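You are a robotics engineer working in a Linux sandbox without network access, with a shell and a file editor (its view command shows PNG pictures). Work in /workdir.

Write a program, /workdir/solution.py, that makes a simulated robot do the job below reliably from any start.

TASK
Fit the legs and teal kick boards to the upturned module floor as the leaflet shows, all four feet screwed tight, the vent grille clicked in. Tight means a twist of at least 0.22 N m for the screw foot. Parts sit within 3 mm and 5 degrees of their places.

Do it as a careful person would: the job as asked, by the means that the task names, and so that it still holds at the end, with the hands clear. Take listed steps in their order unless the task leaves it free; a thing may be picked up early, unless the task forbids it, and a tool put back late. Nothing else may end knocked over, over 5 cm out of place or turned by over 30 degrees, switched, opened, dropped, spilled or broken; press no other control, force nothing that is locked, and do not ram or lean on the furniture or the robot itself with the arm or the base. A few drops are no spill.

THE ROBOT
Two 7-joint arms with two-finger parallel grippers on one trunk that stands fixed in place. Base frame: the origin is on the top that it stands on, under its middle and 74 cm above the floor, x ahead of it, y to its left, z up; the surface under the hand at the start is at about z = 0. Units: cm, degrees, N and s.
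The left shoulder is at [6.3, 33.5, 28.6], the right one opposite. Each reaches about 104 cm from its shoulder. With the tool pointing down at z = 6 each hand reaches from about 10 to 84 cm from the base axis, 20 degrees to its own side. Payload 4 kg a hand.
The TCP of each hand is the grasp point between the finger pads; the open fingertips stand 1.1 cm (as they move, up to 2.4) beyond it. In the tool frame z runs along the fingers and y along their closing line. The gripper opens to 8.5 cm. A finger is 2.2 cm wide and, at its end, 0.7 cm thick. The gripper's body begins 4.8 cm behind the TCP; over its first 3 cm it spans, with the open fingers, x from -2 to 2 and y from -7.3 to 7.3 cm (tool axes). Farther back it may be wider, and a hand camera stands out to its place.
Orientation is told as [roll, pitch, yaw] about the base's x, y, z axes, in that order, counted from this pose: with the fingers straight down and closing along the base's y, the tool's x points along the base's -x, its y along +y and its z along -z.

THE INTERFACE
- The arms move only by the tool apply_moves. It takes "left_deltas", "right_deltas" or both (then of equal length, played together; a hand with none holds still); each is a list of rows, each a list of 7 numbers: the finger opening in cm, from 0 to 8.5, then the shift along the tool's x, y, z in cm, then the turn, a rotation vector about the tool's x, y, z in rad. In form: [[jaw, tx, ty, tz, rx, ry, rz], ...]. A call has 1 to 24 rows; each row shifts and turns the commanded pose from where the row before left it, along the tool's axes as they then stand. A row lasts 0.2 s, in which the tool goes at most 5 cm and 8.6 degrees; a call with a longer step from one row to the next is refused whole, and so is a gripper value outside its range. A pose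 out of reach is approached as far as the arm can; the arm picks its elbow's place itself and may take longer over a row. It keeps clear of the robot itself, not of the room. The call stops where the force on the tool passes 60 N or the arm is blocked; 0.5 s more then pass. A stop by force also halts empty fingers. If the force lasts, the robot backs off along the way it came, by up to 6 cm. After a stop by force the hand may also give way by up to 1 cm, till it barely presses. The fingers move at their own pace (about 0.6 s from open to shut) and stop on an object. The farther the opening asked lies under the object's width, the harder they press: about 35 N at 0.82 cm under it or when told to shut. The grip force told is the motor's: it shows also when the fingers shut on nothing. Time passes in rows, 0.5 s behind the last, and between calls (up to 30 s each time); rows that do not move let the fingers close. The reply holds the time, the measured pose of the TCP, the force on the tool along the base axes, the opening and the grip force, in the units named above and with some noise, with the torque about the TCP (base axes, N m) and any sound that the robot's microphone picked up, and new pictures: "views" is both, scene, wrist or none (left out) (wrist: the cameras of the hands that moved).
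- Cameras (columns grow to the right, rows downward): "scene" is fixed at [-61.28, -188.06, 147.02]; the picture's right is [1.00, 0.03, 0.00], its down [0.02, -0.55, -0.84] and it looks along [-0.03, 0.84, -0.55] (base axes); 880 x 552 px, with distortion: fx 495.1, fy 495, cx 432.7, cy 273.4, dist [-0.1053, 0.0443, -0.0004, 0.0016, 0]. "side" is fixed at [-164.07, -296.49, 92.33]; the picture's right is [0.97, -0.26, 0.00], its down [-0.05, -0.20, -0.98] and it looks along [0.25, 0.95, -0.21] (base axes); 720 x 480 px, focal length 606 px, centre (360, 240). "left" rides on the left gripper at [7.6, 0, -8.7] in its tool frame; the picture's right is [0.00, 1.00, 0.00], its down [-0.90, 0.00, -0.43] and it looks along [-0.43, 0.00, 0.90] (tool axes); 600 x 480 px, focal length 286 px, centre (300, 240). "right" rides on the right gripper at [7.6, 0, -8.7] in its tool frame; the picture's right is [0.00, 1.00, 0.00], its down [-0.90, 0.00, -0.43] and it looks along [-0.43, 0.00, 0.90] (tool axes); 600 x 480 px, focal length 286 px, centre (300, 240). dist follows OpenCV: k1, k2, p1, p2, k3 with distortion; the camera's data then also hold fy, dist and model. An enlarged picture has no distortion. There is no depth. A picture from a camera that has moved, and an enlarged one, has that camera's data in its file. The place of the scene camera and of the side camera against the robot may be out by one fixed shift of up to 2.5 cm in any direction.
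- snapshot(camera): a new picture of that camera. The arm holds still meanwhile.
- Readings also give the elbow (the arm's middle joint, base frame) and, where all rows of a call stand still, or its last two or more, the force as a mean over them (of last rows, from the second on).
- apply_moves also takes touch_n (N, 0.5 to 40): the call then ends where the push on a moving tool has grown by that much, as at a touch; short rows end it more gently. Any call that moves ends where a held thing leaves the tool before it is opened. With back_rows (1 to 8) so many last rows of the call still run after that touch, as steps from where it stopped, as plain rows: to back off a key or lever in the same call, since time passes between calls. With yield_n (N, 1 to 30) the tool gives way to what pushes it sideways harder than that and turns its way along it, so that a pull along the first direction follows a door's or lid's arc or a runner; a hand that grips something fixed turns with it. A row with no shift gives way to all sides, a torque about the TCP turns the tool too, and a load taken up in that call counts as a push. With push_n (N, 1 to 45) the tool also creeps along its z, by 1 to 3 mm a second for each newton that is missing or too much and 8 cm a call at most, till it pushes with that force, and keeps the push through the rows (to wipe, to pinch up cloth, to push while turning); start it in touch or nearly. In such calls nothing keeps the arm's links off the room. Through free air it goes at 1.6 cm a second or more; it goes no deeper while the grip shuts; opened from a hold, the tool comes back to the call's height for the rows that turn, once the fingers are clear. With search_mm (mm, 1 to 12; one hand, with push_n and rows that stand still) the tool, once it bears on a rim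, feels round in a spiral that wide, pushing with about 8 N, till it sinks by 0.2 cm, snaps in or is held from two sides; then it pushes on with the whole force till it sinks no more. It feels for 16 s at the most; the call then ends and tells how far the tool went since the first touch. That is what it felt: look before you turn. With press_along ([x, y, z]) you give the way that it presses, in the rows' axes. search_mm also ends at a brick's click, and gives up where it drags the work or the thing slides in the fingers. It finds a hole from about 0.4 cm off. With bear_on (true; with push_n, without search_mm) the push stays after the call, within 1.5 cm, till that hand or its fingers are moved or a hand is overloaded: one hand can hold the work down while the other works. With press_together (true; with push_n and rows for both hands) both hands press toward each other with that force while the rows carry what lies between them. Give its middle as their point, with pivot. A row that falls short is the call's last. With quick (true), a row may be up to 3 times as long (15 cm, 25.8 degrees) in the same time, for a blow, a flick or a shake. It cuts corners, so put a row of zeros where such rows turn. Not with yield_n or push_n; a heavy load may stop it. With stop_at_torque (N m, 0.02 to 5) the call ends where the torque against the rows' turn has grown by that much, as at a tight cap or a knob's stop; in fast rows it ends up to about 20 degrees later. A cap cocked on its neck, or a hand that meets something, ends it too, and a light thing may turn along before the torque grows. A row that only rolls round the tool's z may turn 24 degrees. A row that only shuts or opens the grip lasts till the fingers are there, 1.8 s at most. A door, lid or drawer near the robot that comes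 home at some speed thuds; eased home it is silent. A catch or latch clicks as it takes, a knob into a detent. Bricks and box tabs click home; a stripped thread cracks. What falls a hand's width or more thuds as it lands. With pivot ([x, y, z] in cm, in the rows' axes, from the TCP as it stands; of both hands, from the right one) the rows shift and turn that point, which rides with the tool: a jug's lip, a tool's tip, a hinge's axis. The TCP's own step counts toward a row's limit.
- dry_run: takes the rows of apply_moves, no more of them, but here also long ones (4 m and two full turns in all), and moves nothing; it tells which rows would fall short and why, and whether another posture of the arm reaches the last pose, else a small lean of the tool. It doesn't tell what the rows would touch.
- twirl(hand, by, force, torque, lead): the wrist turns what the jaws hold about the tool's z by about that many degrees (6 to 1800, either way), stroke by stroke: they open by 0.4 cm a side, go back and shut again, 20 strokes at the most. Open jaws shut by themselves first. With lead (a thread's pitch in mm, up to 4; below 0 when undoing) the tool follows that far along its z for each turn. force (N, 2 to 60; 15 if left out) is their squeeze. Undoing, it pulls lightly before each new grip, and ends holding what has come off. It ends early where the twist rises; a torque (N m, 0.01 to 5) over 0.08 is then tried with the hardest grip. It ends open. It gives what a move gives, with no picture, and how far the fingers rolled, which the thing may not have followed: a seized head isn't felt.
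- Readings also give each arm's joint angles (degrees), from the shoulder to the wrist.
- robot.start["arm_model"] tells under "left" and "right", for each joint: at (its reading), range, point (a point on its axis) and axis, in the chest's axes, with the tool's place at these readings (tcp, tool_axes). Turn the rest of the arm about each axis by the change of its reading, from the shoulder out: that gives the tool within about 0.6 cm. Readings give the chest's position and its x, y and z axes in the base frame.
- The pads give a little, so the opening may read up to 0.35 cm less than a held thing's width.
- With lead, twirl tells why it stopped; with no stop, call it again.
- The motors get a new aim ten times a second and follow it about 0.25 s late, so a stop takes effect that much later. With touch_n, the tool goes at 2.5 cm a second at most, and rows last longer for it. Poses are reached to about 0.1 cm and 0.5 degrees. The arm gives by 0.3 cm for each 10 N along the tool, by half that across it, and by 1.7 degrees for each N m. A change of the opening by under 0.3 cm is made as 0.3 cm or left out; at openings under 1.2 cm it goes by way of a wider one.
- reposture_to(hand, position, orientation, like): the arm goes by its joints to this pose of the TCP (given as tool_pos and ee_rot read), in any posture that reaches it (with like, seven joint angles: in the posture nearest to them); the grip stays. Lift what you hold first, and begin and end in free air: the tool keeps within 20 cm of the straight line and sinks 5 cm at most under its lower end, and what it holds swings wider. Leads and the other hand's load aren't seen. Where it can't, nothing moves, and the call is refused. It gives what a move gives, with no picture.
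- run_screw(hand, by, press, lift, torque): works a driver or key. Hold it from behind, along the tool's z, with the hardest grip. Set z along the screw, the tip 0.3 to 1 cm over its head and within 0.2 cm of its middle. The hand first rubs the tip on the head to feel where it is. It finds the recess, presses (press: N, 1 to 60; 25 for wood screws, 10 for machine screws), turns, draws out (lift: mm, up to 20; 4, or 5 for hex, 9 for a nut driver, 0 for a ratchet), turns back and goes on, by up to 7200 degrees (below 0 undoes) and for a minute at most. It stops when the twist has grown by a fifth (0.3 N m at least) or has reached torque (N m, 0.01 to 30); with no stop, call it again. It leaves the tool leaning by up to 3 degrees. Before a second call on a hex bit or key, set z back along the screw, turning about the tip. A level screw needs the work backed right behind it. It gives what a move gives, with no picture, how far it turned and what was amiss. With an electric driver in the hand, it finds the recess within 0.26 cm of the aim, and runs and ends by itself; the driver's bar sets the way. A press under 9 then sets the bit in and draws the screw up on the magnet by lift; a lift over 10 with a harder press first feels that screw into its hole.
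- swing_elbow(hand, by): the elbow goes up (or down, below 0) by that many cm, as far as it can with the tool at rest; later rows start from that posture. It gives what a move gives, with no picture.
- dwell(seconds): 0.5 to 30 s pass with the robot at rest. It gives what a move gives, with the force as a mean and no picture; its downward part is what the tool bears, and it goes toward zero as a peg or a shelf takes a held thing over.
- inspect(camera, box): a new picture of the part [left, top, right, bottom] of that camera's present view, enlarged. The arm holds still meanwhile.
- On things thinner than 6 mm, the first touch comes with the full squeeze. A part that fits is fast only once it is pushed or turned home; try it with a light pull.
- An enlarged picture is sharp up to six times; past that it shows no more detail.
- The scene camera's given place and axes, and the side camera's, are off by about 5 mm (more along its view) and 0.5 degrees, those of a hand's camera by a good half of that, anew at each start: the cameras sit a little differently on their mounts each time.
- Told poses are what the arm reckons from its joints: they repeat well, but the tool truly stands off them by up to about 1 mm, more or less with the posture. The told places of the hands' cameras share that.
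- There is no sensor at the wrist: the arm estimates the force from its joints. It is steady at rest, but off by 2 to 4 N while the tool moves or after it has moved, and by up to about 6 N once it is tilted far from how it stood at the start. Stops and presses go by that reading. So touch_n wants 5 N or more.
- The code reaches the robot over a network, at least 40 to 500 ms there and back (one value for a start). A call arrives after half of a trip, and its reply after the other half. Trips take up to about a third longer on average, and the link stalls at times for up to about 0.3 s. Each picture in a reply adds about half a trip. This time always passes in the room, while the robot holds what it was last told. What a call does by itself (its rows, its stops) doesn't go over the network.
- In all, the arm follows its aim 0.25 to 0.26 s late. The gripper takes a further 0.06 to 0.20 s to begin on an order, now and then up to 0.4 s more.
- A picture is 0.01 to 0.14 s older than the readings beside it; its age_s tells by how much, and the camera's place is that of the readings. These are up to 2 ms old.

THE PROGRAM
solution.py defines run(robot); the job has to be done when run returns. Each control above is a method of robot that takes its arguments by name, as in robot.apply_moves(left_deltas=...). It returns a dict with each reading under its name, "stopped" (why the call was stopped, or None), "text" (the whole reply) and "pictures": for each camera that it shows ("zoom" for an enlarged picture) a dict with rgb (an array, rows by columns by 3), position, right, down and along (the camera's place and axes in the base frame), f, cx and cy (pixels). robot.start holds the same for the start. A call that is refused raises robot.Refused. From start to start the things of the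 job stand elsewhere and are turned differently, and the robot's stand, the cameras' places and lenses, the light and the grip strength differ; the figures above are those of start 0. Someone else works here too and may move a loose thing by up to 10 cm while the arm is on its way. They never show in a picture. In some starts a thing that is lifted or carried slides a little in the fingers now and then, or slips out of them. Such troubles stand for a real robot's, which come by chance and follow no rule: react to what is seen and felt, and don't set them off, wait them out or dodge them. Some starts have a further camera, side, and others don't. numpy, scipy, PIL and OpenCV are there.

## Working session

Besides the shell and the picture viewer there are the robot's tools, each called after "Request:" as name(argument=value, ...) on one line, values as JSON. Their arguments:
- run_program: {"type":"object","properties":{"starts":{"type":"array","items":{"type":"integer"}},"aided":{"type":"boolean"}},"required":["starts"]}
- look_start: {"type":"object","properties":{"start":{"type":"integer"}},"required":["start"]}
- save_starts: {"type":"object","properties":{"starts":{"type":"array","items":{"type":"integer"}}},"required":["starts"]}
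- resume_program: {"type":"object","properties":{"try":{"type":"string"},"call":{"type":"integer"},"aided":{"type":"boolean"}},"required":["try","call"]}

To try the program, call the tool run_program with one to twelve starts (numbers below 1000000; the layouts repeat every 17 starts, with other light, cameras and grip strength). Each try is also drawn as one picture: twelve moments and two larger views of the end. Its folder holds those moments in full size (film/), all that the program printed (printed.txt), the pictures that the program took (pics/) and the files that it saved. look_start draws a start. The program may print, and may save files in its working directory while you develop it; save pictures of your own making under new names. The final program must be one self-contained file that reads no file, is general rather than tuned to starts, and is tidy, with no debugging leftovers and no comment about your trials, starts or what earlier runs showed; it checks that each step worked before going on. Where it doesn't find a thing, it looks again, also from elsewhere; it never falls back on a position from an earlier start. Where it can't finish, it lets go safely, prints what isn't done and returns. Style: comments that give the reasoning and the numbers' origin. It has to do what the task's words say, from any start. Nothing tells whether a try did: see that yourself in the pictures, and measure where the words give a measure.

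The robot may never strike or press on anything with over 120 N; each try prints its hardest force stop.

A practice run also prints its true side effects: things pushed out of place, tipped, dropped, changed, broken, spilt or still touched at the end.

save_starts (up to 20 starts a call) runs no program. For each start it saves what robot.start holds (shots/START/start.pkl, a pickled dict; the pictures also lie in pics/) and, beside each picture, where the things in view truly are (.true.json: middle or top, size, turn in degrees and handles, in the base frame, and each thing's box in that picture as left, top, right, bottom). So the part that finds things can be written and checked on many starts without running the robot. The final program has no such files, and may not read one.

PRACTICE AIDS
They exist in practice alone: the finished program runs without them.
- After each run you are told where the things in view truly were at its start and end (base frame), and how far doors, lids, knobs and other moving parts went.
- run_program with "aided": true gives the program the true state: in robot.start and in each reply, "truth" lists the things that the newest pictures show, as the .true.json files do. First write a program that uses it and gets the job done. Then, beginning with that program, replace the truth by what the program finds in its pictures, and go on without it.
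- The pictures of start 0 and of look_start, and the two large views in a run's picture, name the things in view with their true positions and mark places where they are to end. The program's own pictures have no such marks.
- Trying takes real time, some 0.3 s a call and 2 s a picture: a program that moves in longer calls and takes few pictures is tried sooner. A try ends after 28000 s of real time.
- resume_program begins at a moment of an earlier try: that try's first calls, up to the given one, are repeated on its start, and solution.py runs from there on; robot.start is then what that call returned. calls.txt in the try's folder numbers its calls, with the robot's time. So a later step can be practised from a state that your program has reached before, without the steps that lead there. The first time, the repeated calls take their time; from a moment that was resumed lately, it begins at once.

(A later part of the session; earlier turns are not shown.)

```bash
cd /workdir && cat src/f_cell.py
```

```text
# ------------------------------------------------------------------------ moving about

TABLE = box((-15, 80), 150, (-4, 0))
POLE = tube(0, 0, (0, 100), 3.0) + tube(0, 0, (0, 4), 6.0)
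# The jig, in the floor's frame: corner blocks, and the two rails of the board rack.
JIG = (join(box((8 * x, 12 * x), (12 * y, 16 * y), (0, 1.5)) for x, y in grid((-1, 1), (-1, 1)))
       + join(box((x - 0.9, x + 0.9), (17, 42), (0, 1.25)) for x in (-0.5, 4.5)))
# The bench, in the floor's frame; a wall stands behind it and a shelf rack beyond its left end.
BENCH = box((-39, 41), 65, (-0.1, 0))
ROOM = box((41, 60), 150, (0, 150)) + box((-7, 60), (64, 120), (0, 120))
STAND_OFF = 6.0  # from where the hand comes straight in to a grip


def tool_at(x, y, z, yaw, lean=0.0):
    """A tool pose that points down. The camera looks toward the heading yaw; a lean swings
    the fingers that way too, which lifts the camera's side."""
    return pose((x, y, z), yaw * Z) @ DOWN @ spin(Y, -lean)


def drawn_back(T):
    """The tool at T and on its straight way there."""
    return T @ pose(np.outer([0, 0.5, 1], -STAND_OFF * Z))


@lru_cache(None)
def probe(opening):
    """Points on the hand, dense on the fingers and sparser on the body."""
    solids = gripper(round(opening, 1))
    return np.vstack([solids[:12].skin(1.2), solids[12:].skin(3.0)])


def clearances(points, obstacles):
    """How near the points come to each solid, up to 4 cm."""
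    points = points.reshape(-1, 3)
    room = obstacles.distance(points[::12]).min(axis=1)
    near = room < 8
    room[near] = obstacles[near].distance(points).min(axis=1)
    return np.minimum(room, 4)


class Cell:
    """The two arms and what is known to stand about them."""

    def __init__(self, robot):
        readings = dict(robot.start)
        self.left, self.right = self.arms = [Arm(robot, name, readings) for name in ('left', 'right')]
        self.floor = self.leaflet = None
        self.loose, self.fitted = [], []
        self.failed = []  # part, arm and grip of the picks that came to nothing
        self.chance = np.random.default_rng(0)

    def other(self, arm):
        return self.right if arm is self.left else self.left

    def parts(self):
        return [part for part in (*self.loose, *self.fitted, self.left.load, self.right.load) if part]

    def screens(self, *leave_out):
        """The solids of all known things but these."""
        return [part.solids for part in (self.floor, self.leaflet, *self.parts()) if part and part not in leave_out]

    def missing(self):
        known = [part.kind for part in self.parts()]
        return [kind for kind, count in KIT.items() if known.count(kind) < count]

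    def obstacles(self, arm, leave_out=None, alone=False):
        """All that the arm must not touch; the bench and the floor's panel come first. Where a
        size is known only roughly, or the robot would refuse to come nearer, the solid is grown."""
        solids = TABLE
        if self.floor:
            solids += self.floor.solids + (JIG + ROOM).moved(self.floor.T)
        solids += POLE.grown(1.5) + join(a.limbs()[:1] for a in self.arms).grown(1.0)
        # Until the leaflet is found, the whole back of the bench is taken to be as high as it.
        solids += self.leaflet.solids.grown(1.0) if self.leaflet else box((48, 80), 150, (0, 27))
        if not alone:
            solids += self.other(arm).body().grown(1.5)
        return join([solids] + [part.solids for part in self.parts() if part not in (leave_out, arm.load)])

    def room(self, arm, poses, obstacles, opening, carried=()):
        """The clearance that hand, forearm and carried points keep from each solid over these poses."""
        points = np.vstack([probe(round(opening, 1)), np.reshape(carried, (-1, 3))])
        forearm = apply(arm.frames(arm.joints(poses))[0], np.outer(np.linspace(0, arm.fore, 7), Z))
        return np.minimum(clearances(apply(poses, points), obstacles),
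                          obstacles.distance(forearm.reshape(-1, 3)).min(axis=1) - 5)

    def route(self, arm, goal):
        """A free path to the goal, or None. Ways grow from both ends till they meet: first
        straight up over the work, then with the arm folded, then through postures drawn at random."""
        if np.isinf(arm.strain(goal)):
            return None
        obstacles, opening = self.obstacles(arm), max(arm.width, arm.jaw)
        carried = apply(arm.grip.hold, arm.load.kind.skin) if arm.load else ()
        ends, start, end = np.array([arm.T, goal]), arm.posture(), arm.joints(goal)
        lifts = np.array([[pose(max(0, height - T[2, 3]) * Z) @ T for T in ends] for height in (17, 21, 26, 33)])
        # The arm cuts corners, so it keeps 2 cm off; less only from what stands close to an end.
        at_ends, over_ends = (self.room(arm, poses, obstacles, opening, carried) - 0.25
                              for poses in (ends, lifts.reshape(-1, 4, 4)))
        wanted = np.minimum(at_ends, np.clip(over_ends, 0.8, 2))

        def free(a, b):
            path = arm.sweep(a, b, 0.5)
            return all((self.room(arm, path[i:i + 6], obstacles, opening, carried) > wanted).all()
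                       for i in range(0, len(path), 6))

        def grow(ways, q):
            if np.isfinite(arm.strain(arm.frames(q)[1])):
                for way in sorted(ways, key=lambda way: norm(way[-1] - q))[:2]:
                    if free(way[-1], q):
                        ways.append(way + [q])
                        return ways[-1]

        def joined(out, back):
            stops = out + back[::-1]
            stops = [q for q, after in zip(stops, stops[1:]) if norm(after - q) > 1] or [start]
            return np.concatenate(list(map(arm.sweep, stops, stops[1:] + [end])))

        outward, backward = [[start]], [[end]]
        folded = [np.r_[q[0], -20, 130, 0, 70, q[5]] for q in (start, end)]
        for pair in (*arm.joints(lifts), folded):
            for ways, q in zip((outward, backward), pair):
                if 1 < np.abs(q - ways[-1][-1]).max() < 90:
                    grow(ways, q)
            if free(outward[-1][-1], backward[-1][-1]):
                return joined(outward[-1], backward[-1])
        for spread in np.linspace(8, 35, 200):
            q = start + (end - start) * self.chance.random() + spread * self.chance.normal(size=6)
            out, back = grow(outward, q), grow(backward, q)
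            if out and back:
                return joined(out, back)

    def travel(self, arm, goal):
        # An arm that is badly wound up would swing its elbow out: it first goes where it can unwind.
        heading, *_, roll = arm.posture()
        _, detour = arm.frames(np.array([np.clip(heading, -45, 45), 0, 100, 0, 80, roll]))
        for stop in (detour, goal) if arm.winding > 70 else (goal,):
            path = self.route(arm, stop)
            if path is not None:
                stopped = arm.follow(path)
                if stopped or (np.array(gap(arm.T, stop)) > (0.6, 2.5)).any():
                    raise Setback(f'the {arm.name} hand did not get there ({stopped or "out of reach"})')
                arm.unwind()
        if path is None:
            raise Setback(f'no free way for the {arm.name} hand')

    def parking(self, arm):
        """A pose aside, 48 cm from the floor's middle on the arm's own side."""
        goal = tool_at(28, self.floor.T[1, 3] + 48 * np.sign(arm.shoulder[1]), 32, 0)
        return goal @ spin(Z, np.clip(arm.posture()[5], -90, 90) - arm.joints(goal)[5])

    def park(self, arm):
        if gap(arm.T, self.parking(arm))[0] > 3:
            self.travel(arm, self.parking(arm))

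    # Choosing among poses and grips. Costs add up; an infinite one means that it can't be done.

    def workspace(self, arm, leave_out=None):
        """The obstacles once the other arm is parked."""
        other = self.other(arm)
        return self.obstacles(arm, leave_out, alone=True) + other.body(self.parking(other)).grown(2.5)

    def easiest(self, arm, places, grip, obstacles, rise):
        """Of these poses of a part, the one at which this grip is easiest to take or let go,
        with its cost. The open hand needs room along its axis, the shut one upward."""
        tools = places @ grip.T
        strain = np.maximum(arm.strain(tools), np.maximum(arm.strain(tools @ pose(-STAND_OFF * Z)),
                                                          arm.strain(pose(rise * Z) @ tools)))
        strain += (arm.joints(tools)[:, 5] / 400) ** 2
        strain[tools[:, 2, 2] > -0.45] = np.inf  # any flatter, and the wrist meets the bench
        least, best = np.inf, None
        for i in np.argsort(strain):
            if strain[i] >= least - 0.1:
                break
            room = np.minimum(self.room(arm, drawn_back(tools[i]), obstacles, grip.opening),
                              self.room(arm, pose(np.outer([0, 0.5, 1], rise * Z)) @ tools[i], obstacles, grip.width))
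            # The bench and the panel are known to a millimetre, so nearness to them costs nothing.
            cost = strain[i] + 2 * (np.maximum(0, 1.2 - room[2:]) ** 2).sum()
            if room.min() > 0.12 and cost < least:
                least, best = cost, places[i]
        return least, best

    def vacant(self, part):
        """The places that still want a part like this, and that no other lies over."""
        kind, loose = part.kind, join([POLE] + [other.solids for other in self.loose if other is not part])
        places = [self.floor.T @ place for place in PLACES[kind][0]]
        return [T for T in places if not any(other.kind is kind and gap(other.T, T)[0] < 2 for other in self.fitted)
                and all(loose.distance(apply(pose(z * Z) @ T, kind.skin)).min() > 0 for z in (0, PLACES[kind][1] / 2))]

    def seating(self, arm, part, grip):
        """The cost of fitting a part with this grip, and its pose there. A foot must be held
        square, since it is turned in the same grip."""
        kind, places = part.kind, [T @ part.kind.symmetry for T in self.vacant(part)]
        if not places or kind is FOOT and grip.T[2, 2] > -np.cos(np.radians(9)):
            return np.inf, None
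        return self.easiest(arm, np.concatenate(places), grip, self.workspace(arm, part), PLACES[kind][1] + 3)

    def passing(self, giver, part, give):
        """The cost of passing a part to the other hand so that this can fit it; the part's
        pose as the hands meet, and the taker's grip. The arms agree to 2 mm; before the part
        is taken, more room is asked between the hands, since the grip will be a little off."""
        taker, best = self.other(giver), (np.inf, None, None)
        obstacles = self.obstacles(giver, part, alone=True)
        # On a round part the two pairs of fingers stand crosswise.
        rolls = spin(Z, np.array([90, -90] if part.kind.round else [0]))
        takes = [Grip(roll @ grip.T, grip.width, grip.cost) for grip in GRIPS[part.kind] if grip.T[2, 2] < -0.7 for roll in rolls]
        for take in sorted(takes, key=lambda grip: grip.cost):
            if take.cost >= best[0]:
                break
            room = min(clearances(apply(poses, probe(opening)), gripper(b.width).moved(b.T)).min()
                       for a, b in ((take, give), (give, take))
                       for poses, opening in ((drawn_back(a.T), a.opening), (a.T, a.width)))
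            cost = take.cost + 2 * max(0, 1.2 - room) ** 2
            if room < (0.3 if giver.load is part else 0.55) or cost >= best[0]:
                continue
            cost += self.seating(taker, part, take)[0]
            hands = (giver, give), (taker, take)
            strain = sum(np.maximum(arm.strain(MEETINGS @ grip.T), arm.strain(MEETINGS @ grip.T @ pose(-STAND_OFF * Z)))
                         + (arm.joints(MEETINGS @ grip.T)[:, 3:] / 250) ** 2 @ np.ones(3) for arm, grip in hands)
            strain += 0.05 * (MEETINGS[:, 2, 3] - 21)  # the lower, the less far it could fall
            for i in np.argsort(strain)[:40]:
                if cost + strain[i] >= best[0]:
                    break
                T = MEETINGS[i]
                if obstacles.distance(apply(T, part.kind.skin)).min() > 4 and all(
                        self.room(arm, drawn_back(T @ grip.T), obstacles + other.limbs(T @ others.T), grip.opening).min() > 3
                        for (arm, grip), (other, others) in (hands, hands[::-1])):
                    best = cost + strain[i], T, take
        return best

    def put_downs(self, arm, part, grip, upright=False):
        """Yields ways to set a part down in the open, as cost and pose, the usual rests first.
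        Failing these, it is let go 6 mm over the bench, and at last just as it hangs in the hand."""
        kind, obstacles = part.kind, self.workspace(arm, part)
        # Spots near the middle line are within both arms' reach.
        free, spots = grid((31, 35, 39, 43), steps(52, 4), [2]), []
        room = obstacles[1:].distance(free).min(axis=0) - kind.reach
        for spot in free[np.argsort(0.05 * np.abs(free[:, 1]) - np.minimum(room, 6))]:
            if len(spots) < 3 and all(norm(spot - other) > 11 for other in spots):
                spots.append(spot)
        rests = [UPRIGHT] if upright else [*kind.rests, kind.grounded(DOWN @ grip.hold, 0)]
        for (rank, rest), air, (x, y, _) in product(enumerate(rests), (0, 0.6), spots):
            rest = pose(air * Z - Part(kind, rest).middle * [1, 1, 0]) @ rest
            rolls = kind.symmetry[:None if kind.round else 1]
            found = [self.easiest(arm, pose((x, y, 0), yaw * Z) @ rest @ rolls, grip, obstacles, 8)
                     for yaw in range(0, 1 if kind.round and abs(rest[2, 2]) > 0.99 else 360, 30)]
            for cost, place in sorted(found, key=lambda way: way[0]):
                if place is not None and obstacles[2:].distance(apply(place, kind.skin)).min() > 0.8:
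                    yield cost + 3 * rank + 2 * air, place

    def standing(self, arm, part, grip):
        return next(self.put_downs(arm, part, grip, upright=True), (np.inf, None))

    def staging(self, arm, part, grip):
        return next(self.put_downs(arm, part, grip), (np.inf, None))

    def choose(self, parts, onwards):
        """Which of the parts to take, with the arm, its grip and the part's pose for it; or None.
        onwards are the ways to go on once it is in the hand, the best first."""
        picks = []
        for part, arm in product(parts, self.arms):
            kind, obstacles = part.kind, self.workspace(arm, part)
            # A part that lies on the module floor is in the way of the others, so it goes first.
            bias = 0.02 * abs(part.middle[1] - arm.shoulder[1]) + 5 * (support(self.floor, kind, part.middle) != FLOOR_TOP)
            for grip in GRIPS[kind]:
                cost, T = self.easiest(arm, part.T @ kind.symmetry[:None if kind.round else 1], grip, obstacles, 8)
                tried = sum(a is arm and (p is part) + (g is grip) for p, a, g in self.failed)
                picks.append((cost + grip.cost + bias + 0.7 * tried, part, arm, grip, T))
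        picks.sort(key=lambda pick: pick[0])
        least, best = np.inf, None
        for rank, onward in enumerate(onwards):
            for cost, part, arm, grip, T in picks:
                if cost + 4 * rank < least:
                    cost += 4 * rank + onward(arm, part, grip)[0]
                    if cost < least:
                        least, best = cost, (part, arm, grip, T)
        return best

    def dragging(self, parts):
        """How to drag one of these parts 8 cm toward the open: the arm, its pose as the fingertips
        touch the part's top, and the shift; or None. A little chance keeps it from repeating itself."""
        least, best = np.inf, None
        ways = np.linspace(0, 1, 5)[:, None] * apply(spin(Z, np.arange(0, 360, 15)), 8 * X[None])
        turns = np.array([tool_at(0, 0, 0, *turn) for turn in grid(range(0, 360, 30), (0, 20, 40))]) @ pose(-fingertip(0) * Z)
        for part, arm in product(parts, self.arms):
            obstacles, skin = self.workspace(arm, part), apply(part.T, part.kind.skin)
            body = skin[part.solids[part.solids.colour == part.kind.colour].distance(skin).min(axis=0) < 0.01]
            tops = [body[(body[:, 2] - 2 * norm((body - part.middle - along * part.T[:3, 0])[:, :2], axis=1)).argmax()]
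                    for along in steps(0.8 * part.kind.reach, 3.5)]
            tools = np.array([T for top in tops for T in pose(top) @ turns if gripper(0).distance(apply(inv(T), skin)).min() > -0.7])
            awkward = 2 * (1 + tools[:, 2, 2]) + 0.15 * norm(tools[:, :3, 3] - part.middle, axis=1)
            for way in ways:
                room = np.array([obstacles[1:].distance(skin + shift) for shift in way])
                overlap = np.maximum(0, -room).sum(axis=(1, 2))
                # One that stands upright is more likely hemmed in by a fallen one than the other way round.
                cost = (0.5 * (overlap.max() - overlap[0]) - room[-1].min(axis=0, initial=9).mean()
                        + 5 * (part.T[2, 2] > 0.99) + self.chance.uniform(0, 2))
                paths = pose(np.vstack([STAND_OFF * Z, way]))[:, None] @ tools
                costs = cost + awkward + arm.strain(paths).max(axis=0)
                for i in np.argsort(costs):
                    if costs[i] < least and self.room(arm, paths[:, i], obstacles, 0.0)[1:].min() > 0.4:
                        least, best = costs[i], (arm, tools[i], way[-1])
        return best

    def useful_place(self, arm):
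        """Where to set the held part down so that the next grip can go on with it, if there is such a place."""
        part, held = arm.load, arm.load.T
        places = [place for _, place in islice(self.put_downs(arm, part, arm.grip), 12)]
        if not places:
            raise Setback(f'there is no place to put the {part.kind.name}')
        for onward, part.T in product((self.seating, self.passing, self.standing), places):
            if self.choose([part], [onward]):
                break
        else:
            part.T = places[self.chance.integers(len(places))]
        place, part.T = part.T, held
        return place


# Where a part may be passed from hand to hand: before the robot's chest, turned any way.
MEETINGS = np.array([pose(spot) @ spin(Z, yaw) @ spin(Y, pitch) @ spin(Z, roll)
                     for spot in grid((32, 40), (-10, 10), (21, 27, 33))
                     for yaw, pitch, roll in grid(range(0, 360, 30), range(0, 181, 30), range(0, 360, 30))
                     if 0 < pitch < 180 or roll == 0])
```

```bash
cd /workdir && cat src/g_lookout.py
```

```text
# ----------------------------------------------------------------------- looking about

class Lookout(Cell):
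    """Keeps what is known of the cell up to date."""

    def look(self, arm):
        picture = arm.play([UPRIGHT], views='wrist')['pictures'][arm.name]
        return View(arm, picture, join(a.body() for a in self.arms) + POLE)

    def strange(self, view):
        """Yields the spots on the bench where the view shows something not known, each with the
        missing kinds of its colour."""
        for teal, pixel in blobs(view, BENCH.moved(self.floor.T), join(self.screens())):
            yield view.cast(pixel[None], 3 if teal else 2)[0], [kind for kind in self.missing() if (kind.colour == TEAL) == teal]

    def update(self, views, sure=False):
        """Forgets the loose parts that are not where they were, and adds those not known yet."""
        for part in list(self.loose):
            screens = self.screens(part)
            backed = [backing(part, view, screens) for view in views if share_seen(part, view, screens) > 0.7]
            if backed and max(backed) < 0.3:
                self.loose.remove(part)
        tried = []
        for view in views:
            for spot, kinds in self.strange(view):
                if all(norm(spot - other) > 1 for other in tried):
                    tried.append(spot)
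                    part = identify(kinds, spot, self.floor, views, self.screens())
                    if part:
                        part.doubtful = not sure
                        self.loose.append(part)

    def views_from(self, arm, poses):
        """Pictures from those of the poses that the hand gets to. Shut fingers would hide their middle."""
        views = []
        for T in poses:
            with suppress(Setback):
                self.travel(arm, T)
                arm.jaw = arm.jaw if arm.load else OPEN
                views.append(self.look(arm))
        return views

    def tour(self):
        """Pictures of the bench about the floor. Small parts lie to its right, boards to its left.
        Close views from three sides tell a camera's error from the floor's."""
        # Stops are y from the floor, height and heading.
        tours = {self.right: ((-47, 30, 90), (-20, 30, 90), (0, 22, 90), (0, 19, 180), (0, 22, 270), (-33, 30, 270)),
                 self.left: ((42, 30, 270), (14, 30, 270), (0, 22, 270), (0, 19, 180), (0, 22, 90), (23, 30, 90))}
        views = []
        for arm, tour in tours.items():
            with suppress(Setback):
                self.park(self.other(arm))
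            views += self.views_from(arm, [tool_at(32, self.floor.T[1, 3] + y, z, yaw) for y, z, yaw in tour])
        return views

    def survey(self):
        """Finds the floor, calibrates both cameras on it, and finds the leaflet and the parts."""
        for arm in self.arms:
            arm.rise(32 - arm.T[2, 3])
        for y in (0, 20, -20, 10, -10):
            views = (self.views_from(self.right, [tool_at(30, y - 40, 32, 90)])
                     + self.views_from(self.left, [tool_at(30, y + 18, 32, 270)]))
            self.floor = find_floor(views) if views else None
            if self.floor:
                views += self.tour()
                fit([self.floor], [view for view in views if view.eye[2] < 33], (1, 1, 0, 0, 0, 3))
                if fit([self.floor], views, (1, 1, 0, 0, 0, 1), calibrate=True) > 0.6:
                    self.leaflet = find_leaflet(self.floor, views)
                    return self.update(views, sure=True)
                self.floor, self.left.mount, self.right.mount = None, UPRIGHT, UPRIGHT
        raise Setback('the module floor was not found')

    def hidden(self, spot, eye):
        return join(self.screens()).hide(spot[None], eye)[0]

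    def view_of(self, spot, headings, distance, leans=(0, 15, 30)):
        """A picture of the spot from whichever hand gets most easily to this distance, or None."""
        poses = np.array([tool_at(*spot, *turn) @ pose(-distance * Z) for turn in product(headings, leans)])
        extra = np.tile(np.arange(len(leans)), len(headings)) * 0.2
        extra += [2 * self.hidden(spot, eye) for eye, in apply(poses, CAMERA[None])]
        options = []
        for arm in self.arms:
            way = np.abs(arm.joints(poses) - arm.posture()).max(axis=1) / 200
            options += zip(arm.strain(poses) + extra + way + 0.02 * abs(spot[1] - arm.shoulder[1]), [arm] * len(poses), poses)
        for cost, arm, T in sorted(options, key=lambda option: option[0]):
            if cost < np.inf and self.room(arm, T[None], self.workspace(arm), OPEN).min() > 2:
                with suppress(Setback):
                    self.park(self.other(arm))
                return next(iter(self.views_from(arm, [T])), None)

    def examine(self, kind, spot):
        """Looks at a spot from three sides, and adds the part of this kind that lies there, if any."""
        first = np.degrees(np.arctan2(spot[1], spot[0])) + self.chance.uniform(-30, 30)
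        views = [self.view_of(spot, first + turn + np.array([0, -25, 25]), 11 + kind.reach, (15, 30, 0))
                 for turn in (-115, 0, 115)]
        views = [view for view in views if view]
        views = [view for view in views if not self.hidden(spot, view.eye)] or views
        part = recognise(kind, spot, self.floor, views, self.screens(), self.chance) if views else None
        if part:
            self.loose.append(part)

    def search(self, kind, last_seen):
        """Makes sure of the parts of this kind. Missing ones are looked for about where one was
        last seen, then all over the bench, and then once more from the other side."""
        stops = grid((16, 32, 48), self.floor.T[1, 3] + steps(50, 20), [0])
        stops = [last_seen * [1, 1, 0]] * 3 + sorted(stops, key=lambda stop: norm(stop - last_seen))
        leads, tried = [], []
        for i, stop in enumerate(stops * 2):
            for part in [part for part in self.loose if part.kind is kind and part.doubtful]:
                self.loose.remove(part)
                leads.insert(0, part.middle)
            for spot in leads:
                if kind in self.missing() and sum(norm(spot - other) < 4 for other in tried) < 2:
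                    tried.append(spot)
                    self.examine(kind, spot)
            if kind not in self.missing():
                return
            view, leads = self.view_of(stop, 90 + 180 * i + np.array([0, -45, 45]), 26), []
            if view:
                self.leaflet = self.leaflet or find_leaflet(self.floor, [view])
                self.update([view])
                leads = sorted((spot for spot, kinds in self.strange(view) if kind in kinds), key=lambda spot: norm(spot - stop))

    def turn_right_way_up(self, grille):
        """Settles which long side of a lying grille is its flush top. That side mirrors the
        bench and takes its warm colour; the channel along the bottom stays grey."""
        greyness = {}
        for side in (1, -1):
            outward = side * grille.T[:3, 2]
            heading = np.degrees(np.arctan2(-outward[1], -outward[0]))
            view = self.view_of(grille.middle + 2 * outward, heading + np.array([0, -25, 25]), 12, (15, 0, 30))
            if view is None:
                continue
            self.confirm(grille, view)
            up, z = np.sign(grille.T[2, 1]), 1.95 + 1.95 * side
            face, bench = (np.median(lookup(view.warm, view.pixels(apply(grille.T, grid(steps(4, 0.3), *strip)))))
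                           for strip in ((up * np.linspace(-0.45, 0.3, 4), [z]), ([-0.9 * up], z + side * np.linspace(0.3, 0.7, 3))))
            greyness[side] = bench - face
        # A channel reads 0.3 to 0.5, a top mostly under 0.15: a side not seen counts as in between.
        if greyness.get(1, 0.28) > greyness.get(-1, 0.28):
            grille.T = grille.T @ GRILLE_FLIP

    def confirm(self, part, view):
        """Refines a loose part's pose from close by, or finds that it has been moved."""
        if likeness(part, [view], self.screens(part)) < 0.62:
            self.loose.remove(part)
            self.update([view])
            raise Setback(f'the {part.kind.name} is not where it was', part.middle)

    def measure_hold(self, arm, views):
        """Measures how the part really sits in the hand, and returns the share of its edges
        that match. Between the flat pads it can sink and pivot, but hardly leave their plane."""
        part, screens = arm.load, self.screens(arm.load)

        def guess(T, play, odds):
            trial = Part(part.kind, T)
            match = fit([trial], views, play, arm.T, screens)
            return odds * match * evidence(trial, views, screens), match, trial.T

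        # Dark edges are faint, so a slide is believed only if it fits a quarter better; on a foot,
        # whose top mirrors the hand and so shows false edges, it must fit better still.
        pads = arm.T @ pose((fingertip(arm.grip.width) - 1) * Z)
        # The holder's camera alone would misjudge a small tilt of the grille, so that is kept as it was.
        tilt = 0 if part.kind is GRILLE and len(views) == 1 else 2
        guesses = [guess(part.T, (0.2, 0.1, 0.15, 0.7, tilt, 0.7), 1.6 if part.kind is FOOT else 1.25)]
        guesses += [guess(pads @ pose(0.6 * Z, pivot * Y) @ inv(pads) @ part.T, (0.7, 0.1, 0.6, 0.7, 7, 0.7), 1)
                    for pivot in steps(28, 14)]
        _, match, part.T = max(guesses, key=lambda guess: guess[0])
        arm.grip = Grip(inv(part.T) @ arm.T, arm.grip.width)
        return match

    def check_hold(self, arm, views):
        """Measures the hold, and has the step planned anew if the part has slid much."""
        before = arm.grip.T
        if self.measure_hold(arm, views) < 0.25 or arm.load.kind.colour == TEAL and off_shade(arm.load, views, self.screens(arm.load)):
            raise Setback(f'the {arm.load.kind.name} is not seen in the hand')
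        if (np.array(gap(before, arm.grip.T)) > (0.7, 8)).any():
            raise Setback(f'the {arm.load.kind.name} has slid in the fingers')

    def check_floor(self, view):
        """Fits the floor anew, with all that is on it, so that it and the held part are seen
        with the same camera error."""
        body = [self.floor] + self.fitted
        return fit(body, [view], (0.3, 0.3, 0, 0, 0, 1), screens=self.screens(*body))

    def in_place(self, part, views):
        """Whether a fitted part is seen within the task's 3 mm and 5 degrees of its place, and the part
        as it is seen, if at all. Studs and notch leave it little room but to stand too high."""
        seen = Part(part.kind, part.T)
        if fit([seen], views, (0.12, 0.12, 0.9, 4, 4, 0.5), screens=self.screens(part)) < 0.45:
            return False, None
        return norm(seen.middle - part.middle) < 0.3 and gap(seen.T, part.T)[1] < 5, seen
```

```bash
cd /workdir && cat src/h_job.py; cat dev/build.py; ls dev
```

```text
# ----------------------------------------------------------------------------- the job

TOUCH = 8.0  # N; the force reading is off by up to 4 N while the arm moves
CREEP = 0.25  # cm a row where the part may meet something: the stop's delay then adds under 10 N
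PITCH = 1.25  # mm, measured on a foot as it goes down
TIGHT = 0.65  # N m; the 0.22 asked for, with room for the twist reading's error of 0.3
ATTEMPTS = 24  # steps for one part: two if all goes well, up to six after each fall
SQUARE = min(GRIPS[FOOT], key=lambda grip: grip.cost)


class Job(Lookout):

    def __init__(self, robot):
        super().__init__(robot)
        self.examined = None  # the grille, once it is known which way up it lies
        self.choice = None  # part, arm and grip of the last pick
        self.placed = False  # whether the present part has been in its place before
        self.flaws = []  # what is left undone

    def pick(self, parts):
        """Takes up one of these parts. Best is a grip that fits it at once, next one from
        which the other hand can take it, and last one that brings it into the open."""
        kind = parts[0].kind
        if kind is GRILLE and abs(parts[0].T[2, 2]) < 0.5 and parts[0] is not self.examined:
            self.turn_right_way_up(parts[0])
            self.examined = parts[0]
        chosen = self.choose(parts, (self.seating, self.passing, self.standing, self.staging))
        if chosen is None:
            for part in parts:
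                part.doubtful = True
            self.drag(parts)
            raise Setback(f'no hand can get at the {kind.name}', parts[0].middle)
        part, arm, grip, part.T = chosen
        self.choice = part, arm, grip
        self.park(self.other(arm))
        arm.set_jaw(grip.opening)
        self.travel(arm, part.T @ grip.T @ pose(-STAND_OFF * Z))
        view = self.look(arm)
        self.confirm(part, view)
        self.update([view])
        for place in self.vacant(part):  # one that has fallen into its place is not pulled out again
            off, angle = gap(place @ kind.symmetry, part.T)
            if off.max() < 0.5 and angle.min() < 9 and part in self.loose and not self.placed:
                self.loose.remove(part)
                return self.secure(arm, part, place)
        if part not in self.loose or not self.take(arm, part, grip):
            raise Setback(f'the fingers missed the {kind.name}', part.middle)
        self.loose.remove(part)
        arm.rise(8)
        self.measure_hold(arm, [self.look(arm)])

    def drag(self, parts):
        """Drags one of these parts toward the open, with the shut fingertips on its top."""
        way = self.dragging(parts)
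        if way:
            arm, T, shift = way
            self.park(self.other(arm))
            self.travel(arm, pose(STAND_OFF * Z) @ T)
            arm.set_jaw(0.0)
            arm.line(pose(Z) @ T)
            arm.line(pose(-Z) @ T, CREEP, touch_n=TOUCH)
            arm.line(pose(shift - 0.25 * Z) @ arm.T, 0.5, touch_n=TOUCH + 10)
            arm.rise(STAND_OFF)

    def take(self, arm, part, grip):
        """Moves in from the stand-off and shuts the fingers; backs off if that fails."""
        goal = part.T @ grip.T
        arm.line(goal @ pose(-0.7 * STAND_OFF * Z))
        for force in (TOUCH + 2, TOUCH + 6):  # the lighter touch is now and then a false one
            if gap(arm.T, goal)[0] > 0.25:
                arm.line(goal, 0.5, touch_n=force)
        if gap(arm.T, goal)[0] < 0.3 and arm.close(part, grip):
            return True
        arm.back_off(STAND_OFF)
        return False

    def pass_over(self, giver, meeting, grip):
        """Passes the giver's part to the other hand."""
        taker, part = self.other(giver), giver.load
        self.park(taker)
        self.travel(giver, meeting @ giver.grip.T)
        taker.set_jaw(grip.opening)
        self.travel(taker, meeting @ grip.T @ pose(-STAND_OFF * Z))
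        self.check_hold(giver, [self.look(giver), self.look(taker)])
        if not self.take(taker, part, grip):
            raise Setback(f'the {taker.name} hand missed the {part.kind.name}')
        giver.release()
        giver.back_off(STAND_OFF + 2)
        self.measure_hold(taker, [self.look(taker), self.look(giver)])

    def set_down(self, arm, place):
        """Puts the held part on the bench."""
        part = arm.load
        self.park(self.other(arm))
        self.travel(arm, pose(8 * Z) @ place @ arm.grip.T)
        view = self.look(arm)
        self.check_hold(arm, [view])
        self.update([view])
        arm.line(pose(2 * Z) @ place @ arm.grip.T, 0.5, touch_n=TOUCH + 4)
        self.lower(arm, place[2, 3] - 0.05)
        if part.T[2, 3] > place[2, 3] + 1:
            arm.rise(8)
            raise Setback(f'something is in the way of the {part.kind.name}')
        arm.release()
        part.T = part.kind.grounded(place, 0)
        self.loose.append(part)
        arm.back_off(STAND_OFF)

    def line_up(self, arm, local):
        """Brings the held part just over its place, which is given in the floor's frame. Part
        and floor are measured in the same picture, till one shows that nothing is left to correct."""
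        above = pose((PLACES[arm.load.kind][1] + 0.7) * Z)
        for _ in range(4):
            arm.settle(above @ self.floor.T @ local @ arm.grip.T)
            view = self.look(arm)
            self.check_hold(arm, [view])
            self.check_floor(view)
            if (np.array(gap(arm.load.T, above @ self.floor.T @ local)) < (0.15, 1.5)).all():
                break
        arm.settle(above @ self.floor.T @ local @ arm.grip.T)

    def lower(self, arm, height):
        """Lowers the held part straight down to this height, or till it meets something."""
        for _ in range(2):  # a touch stop is now and then a false one
            arm.line(pose((height - arm.load.T[2, 3]) * Z) @ arm.T, CREEP, touch_n=TOUCH)
            if arm.load.T[2, 3] < height + 0.3:
                return

    def hook_in(self, arm, place):
        """Works the grille down its notch, where it has under a millimetre of play. One end goes
        in first, tilted and 3 mm short. It slides up to the notch's side and 2 mm on, which takes
        up the board's own play; then the other end swings down, about that side's top corner."""
        corner = pose((4.95, 0, 1.05))
        stages = (-0.3, 4.5, 8), (-0.3, 2.85, 8), (0.2, 2.85, 8), (0.2, 2.85, 0), (0.2, 2.3, 0), (0, 1.8, 0), (0, 0.6, 0)
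        first, *others = (place @ pose((along, 0, up)) @ corner @ spin(Y, tilt) @ inv(corner) @ arm.grip.T
                          for along, up, tilt in stages)
        arm.settle(first)
        for T in others:
            arm.line(T, CREEP, touch_n=TOUCH + 6)

    def insert(self, arm, place):
        """Lowers the held part into its place and lets go of it there."""
        part, kind = arm.load, arm.load.kind
        local, entry = inv(self.floor.T) @ place, PLACES[kind][1]
        self.park(self.other(arm))
        self.travel(arm, pose((entry + 3) * Z) @ place @ arm.grip.T)
        self.check_hold(arm, [self.look(arm)])
        self.line_up(arm, local)
        # A foot sinks 0.4 cm on to its stud before the thread takes it.
        height = local[2, 3] + (entry - 0.4 if kind is FOOT else 0)
        enough = height + (1 if kind is GRILLE else 0.35)  # the grille's catch holds it up
        if kind is GRILLE:
            self.hook_in(arm, self.floor.T @ local)
        self.lower(arm, height)
        if part.T[2, 3] > enough or kind is FOOT:  # on the stud's rim a foot stands too little higher to tell
            arm.play([UPRIGHT] * 2, push_n=TOUCH, search_mm=3, press_along=(arm.T[:3, :3].T @ -Z).tolist())
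            self.lower(arm, height)
        self.measure_hold(arm, [self.look(arm)])
        reached = part.middle[2] - kind.middle[2]
        if reached > enough:
            arm.rise(height + entry + 3 - reached)
            raise Setback(f'the {kind.name} did not go in')
        if kind is FOOT:
            self.start_thread(arm)
        arm.release()
        self.secure(arm, part, self.floor.T @ local)

    def secure(self, arm, part, place):
        """Screws down or clicks in a part that stands in its place, and checks it."""
        part.T, self.placed = place, True
        self.fitted.append(part)
        fast = part.kind is FOOT and self.tighten(arm, part) or part.kind is GRILLE and self.click(arm, part)
        arm.back_off(STAND_OFF)
        self.verify(part, fast, self.look(arm))

    def verify(self, part, fast, view):
        """Checks a part that has just been fitted; if in doubt, from other sides too. One that is
        not in its place counts as loose again, unless a pull at it would lift the whole floor."""
        kind, found = part.kind, None
        for heading in (90, 270, None):
            if view:
                self.check_floor(view)
                good, seen = self.in_place(part, [view])
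                if good and (fast or kind is not FOOT):
                    return
                found = seen or found
            view = heading and self.view_of(part.middle, heading + np.array([0, -45, 45]), 16)
        if fast:
            self.flaws.append(f'a {kind.name} is not seen in its place')
            return
        self.fitted.remove(part)
        if found:
            found.doubtful = True
            self.loose.append(found)
        raise Setback(f'the {kind.name} is not in its place', part.middle)

    def click(self, arm, grille):
        """Presses the grille home with the shut fingertips, no harder than it takes for its catch
        to be heard. One that will not go home counts as loose again."""
        tools = grille.T @ GRILLE.symmetry @ tool_at(0, 0, 3.9 + fingertip(0), 0)
        home = tools[gap(arm.T, tools)[1].argmin()]
        arm.back_off(STAND_OFF)
        arm.set_jaw(0.0)
        arm.settle(pose(2.5 * Z) @ home)
        arm.line(home, CREEP, touch_n=TOUCH)
        arm.heard = ''
        for force in (20, 30, 40):
            arm.line(pose(-1.6 * Z) @ home, CREEP / 2, touch_n=force)
            clicked, too_high = 'snap' in arm.heard or 'click' in arm.heard, arm.T[2, 3] - home[2, 3]
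            if clicked or too_high > 0.8:  # so high it is cocked, and more force would only wedge it
                break
        arm.rise(2)
        arm.set_jaw(OPEN)
        if clicked or too_high < 0.22:
            return True
        # Upside down it has no channel to take the board's edge, and stands 0.45 cm too high.
        grille.T, grille.doubtful = pose(too_high * Z) @ grille.T @ GRILLE_FLIP, too_high > 0.8
        self.fitted.remove(grille)
        self.loose.append(grille)
        raise Setback('the grille did not click in', grille.middle)

    def start_thread(self, arm):
        """Turns the foot in about its own axis, which need not be the tool's, under a light push."""
        step = inv(arm.T) @ arm.load.T @ spin(Z, -7) @ arm.grip.T
        rows = int(np.clip((150 - arm.posture()[5]) / 7, 1, 24))
        arm.play([step] * rows, push_n=6)

    def tighten(self, arm, foot):
        """Screws the foot down till the twist stops it, and then once more to see that it holds.
        Tells whether it has stayed on its stud."""
        square = pose(0.55 * Z) @ foot.T @ FOOT.symmetry @ SQUARE.T
        arm.set_jaw(SQUARE.opening)
        arm.settle(square[gap(arm.T, square)[1].argmin()])
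        for _ in range(6):
            reply = arm.call('twirl', hand=arm.name, by=1080, force=15, torque=TIGHT, lead=PITCH)
            arm.jaw = arm.width
            if arm.width < SQUARE.width - 0.6:
                return False
            if 'torque' in (reply['stopped'] or '') and abs(reply['fingers rolled']) < 20:
                return True
        self.flaws.append('a foot is not tight')
        return True

    def bring_on(self, arm, afresh):
        """Fits the held part if this grip can, else passes it to the other hand, else sets it
        down to be taken anew; with afresh, sets it down in any case."""
        if not afresh:
            _, place = self.seating(arm, arm.load, arm.grip)
            if place is not None:
                return self.insert(arm, place)
            _, meeting, grip = self.passing(arm, arm.load, arm.grip)
            if meeting is not None:
                return self.pass_over(arm, meeting, grip)
        arm.load.doubtful = afresh
        self.failed.append(self.choice)
        self.set_down(arm, self.useful_place(arm))

    def fit_part(self, kind):
        """Fits one part of this kind, whatever it takes on the way."""
        goal, last_seen, mishaps = len(self.fitted) + 1, self.floor.middle, 0
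        self.failed, self.placed = [], False
        for _ in range(ATTEMPTS):
            arm = next((arm for arm in self.arms if arm.load), None)
            if arm is None:
                self.search(kind, last_seen)
                parts, mishaps = [part for part in self.loose if part.kind is kind], 0
                if not parts:
                    raise Setback(f'a {kind.name} is nowhere to be found')
            try:
                # The grille tilts in the fingers at any mishap; on the bench it comes square again.
                self.bring_on(arm, afresh=mishaps > (0 if kind is GRILLE else 2)) if arm else self.pick(parts)
            except Setback as setback:
                print(f'Trying again: {setback}.')
                mishaps += 1
                if setback.spot is not None:
                    last_seen = setback.spot
                if self.choice:
                    self.failed.append(self.choice)
            if len(self.fitted) == goal:
                return
        raise Setback(f'a {kind.name} could not be fitted')

    def clear_away(self):
        """Puts down what a hand still holds, and parks both."""
        for arm in self.arms:
            for _ in range(3):
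                with suppress(Setback):
                    if arm.load:
                        self.set_down(arm, self.useful_place(arm))
            with suppress(Setback):
                if arm.load:  # then gently on to whatever is under it
                    self.lower(arm, 0)
                    arm.release()
                    arm.back_off(STAND_OFF)
        for arm in self.arms:
            with suppress(Setback):
                self.park(arm)


def run(robot):
    job = Job(robot)
    try:
        job.survey()
        for kind, count in KIT.items():
            for _ in range(count):
                job.fit_part(kind)
    except Setback as setback:
        done = [part.kind for part in job.fitted]
        left = ', '.join(f'{count - done.count(kind)} x {kind.name}' for kind, count in KIT.items() if done.count(kind) < count)
        job.flaws.append(f'{setback}; still to be fitted: {left}')
    if job.floor:
        job.clear_away()
    print('Not done: ' + '; '.join(job.flaws) if job.flaws else 'Done: legs, kick boards, feet and grille are fitted.')
import glob,sys,re
args=dict(a.split('=') for a in sys.argv[1:] if '=' in a)
s=''.join(open(f).read() for f in sorted(glob.glob('/workdir/src/*.py')))
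if 'final' not in sys.argv:
    st=args.get('state')
    s+='\nCALL0=%d\nSTATE=%r\nSTOP_AT=%s\nVERBOSE=%s\n'%(int(re.findall(r'[sv](\d+)\.pkl',st)[0]) if st else 0,open(st,'rb').read() if st else None,args.get('stop'),args.get('v',0))+'DROP=%s\nSEED=%s\nKINDS=%r\n'%(args.get('drop',0),args.get('seed',0),args.get('kinds',''))+'WRONG=%s\n'%args.get('wrong',0)+open('/workdir/dev/hook.py').read()
open('/workdir/solution.py','w').write(s);compile(s,'solution.py','exec');print(len(s.split('\n')),'lines')
base.py
build.py
e.py
ed.py
f1.py
f2.py
f3.py
feet.py
g1.py
g2.py
gd.py
gr.py
gs.py
gt.py
gviews.pkl
h.py
h1.py
h2.py
hook.py
ip.py
kin.py
kin0.py
lg.sh
load.py
meas.py
meas2.py
meas3.py
mem.py
mont.py
mosaic.py
ov.py
p1.py
p2.py
par.json
par2.json
pm.py
r1.py
rr.py
rv.py
s1.py
s2.py
s3.py
sl.py
sm.py
st
st.py
sum.sh
t.py
t1.py
t2.py
t3.py
t4.py
wu.py
x_pull.py
```

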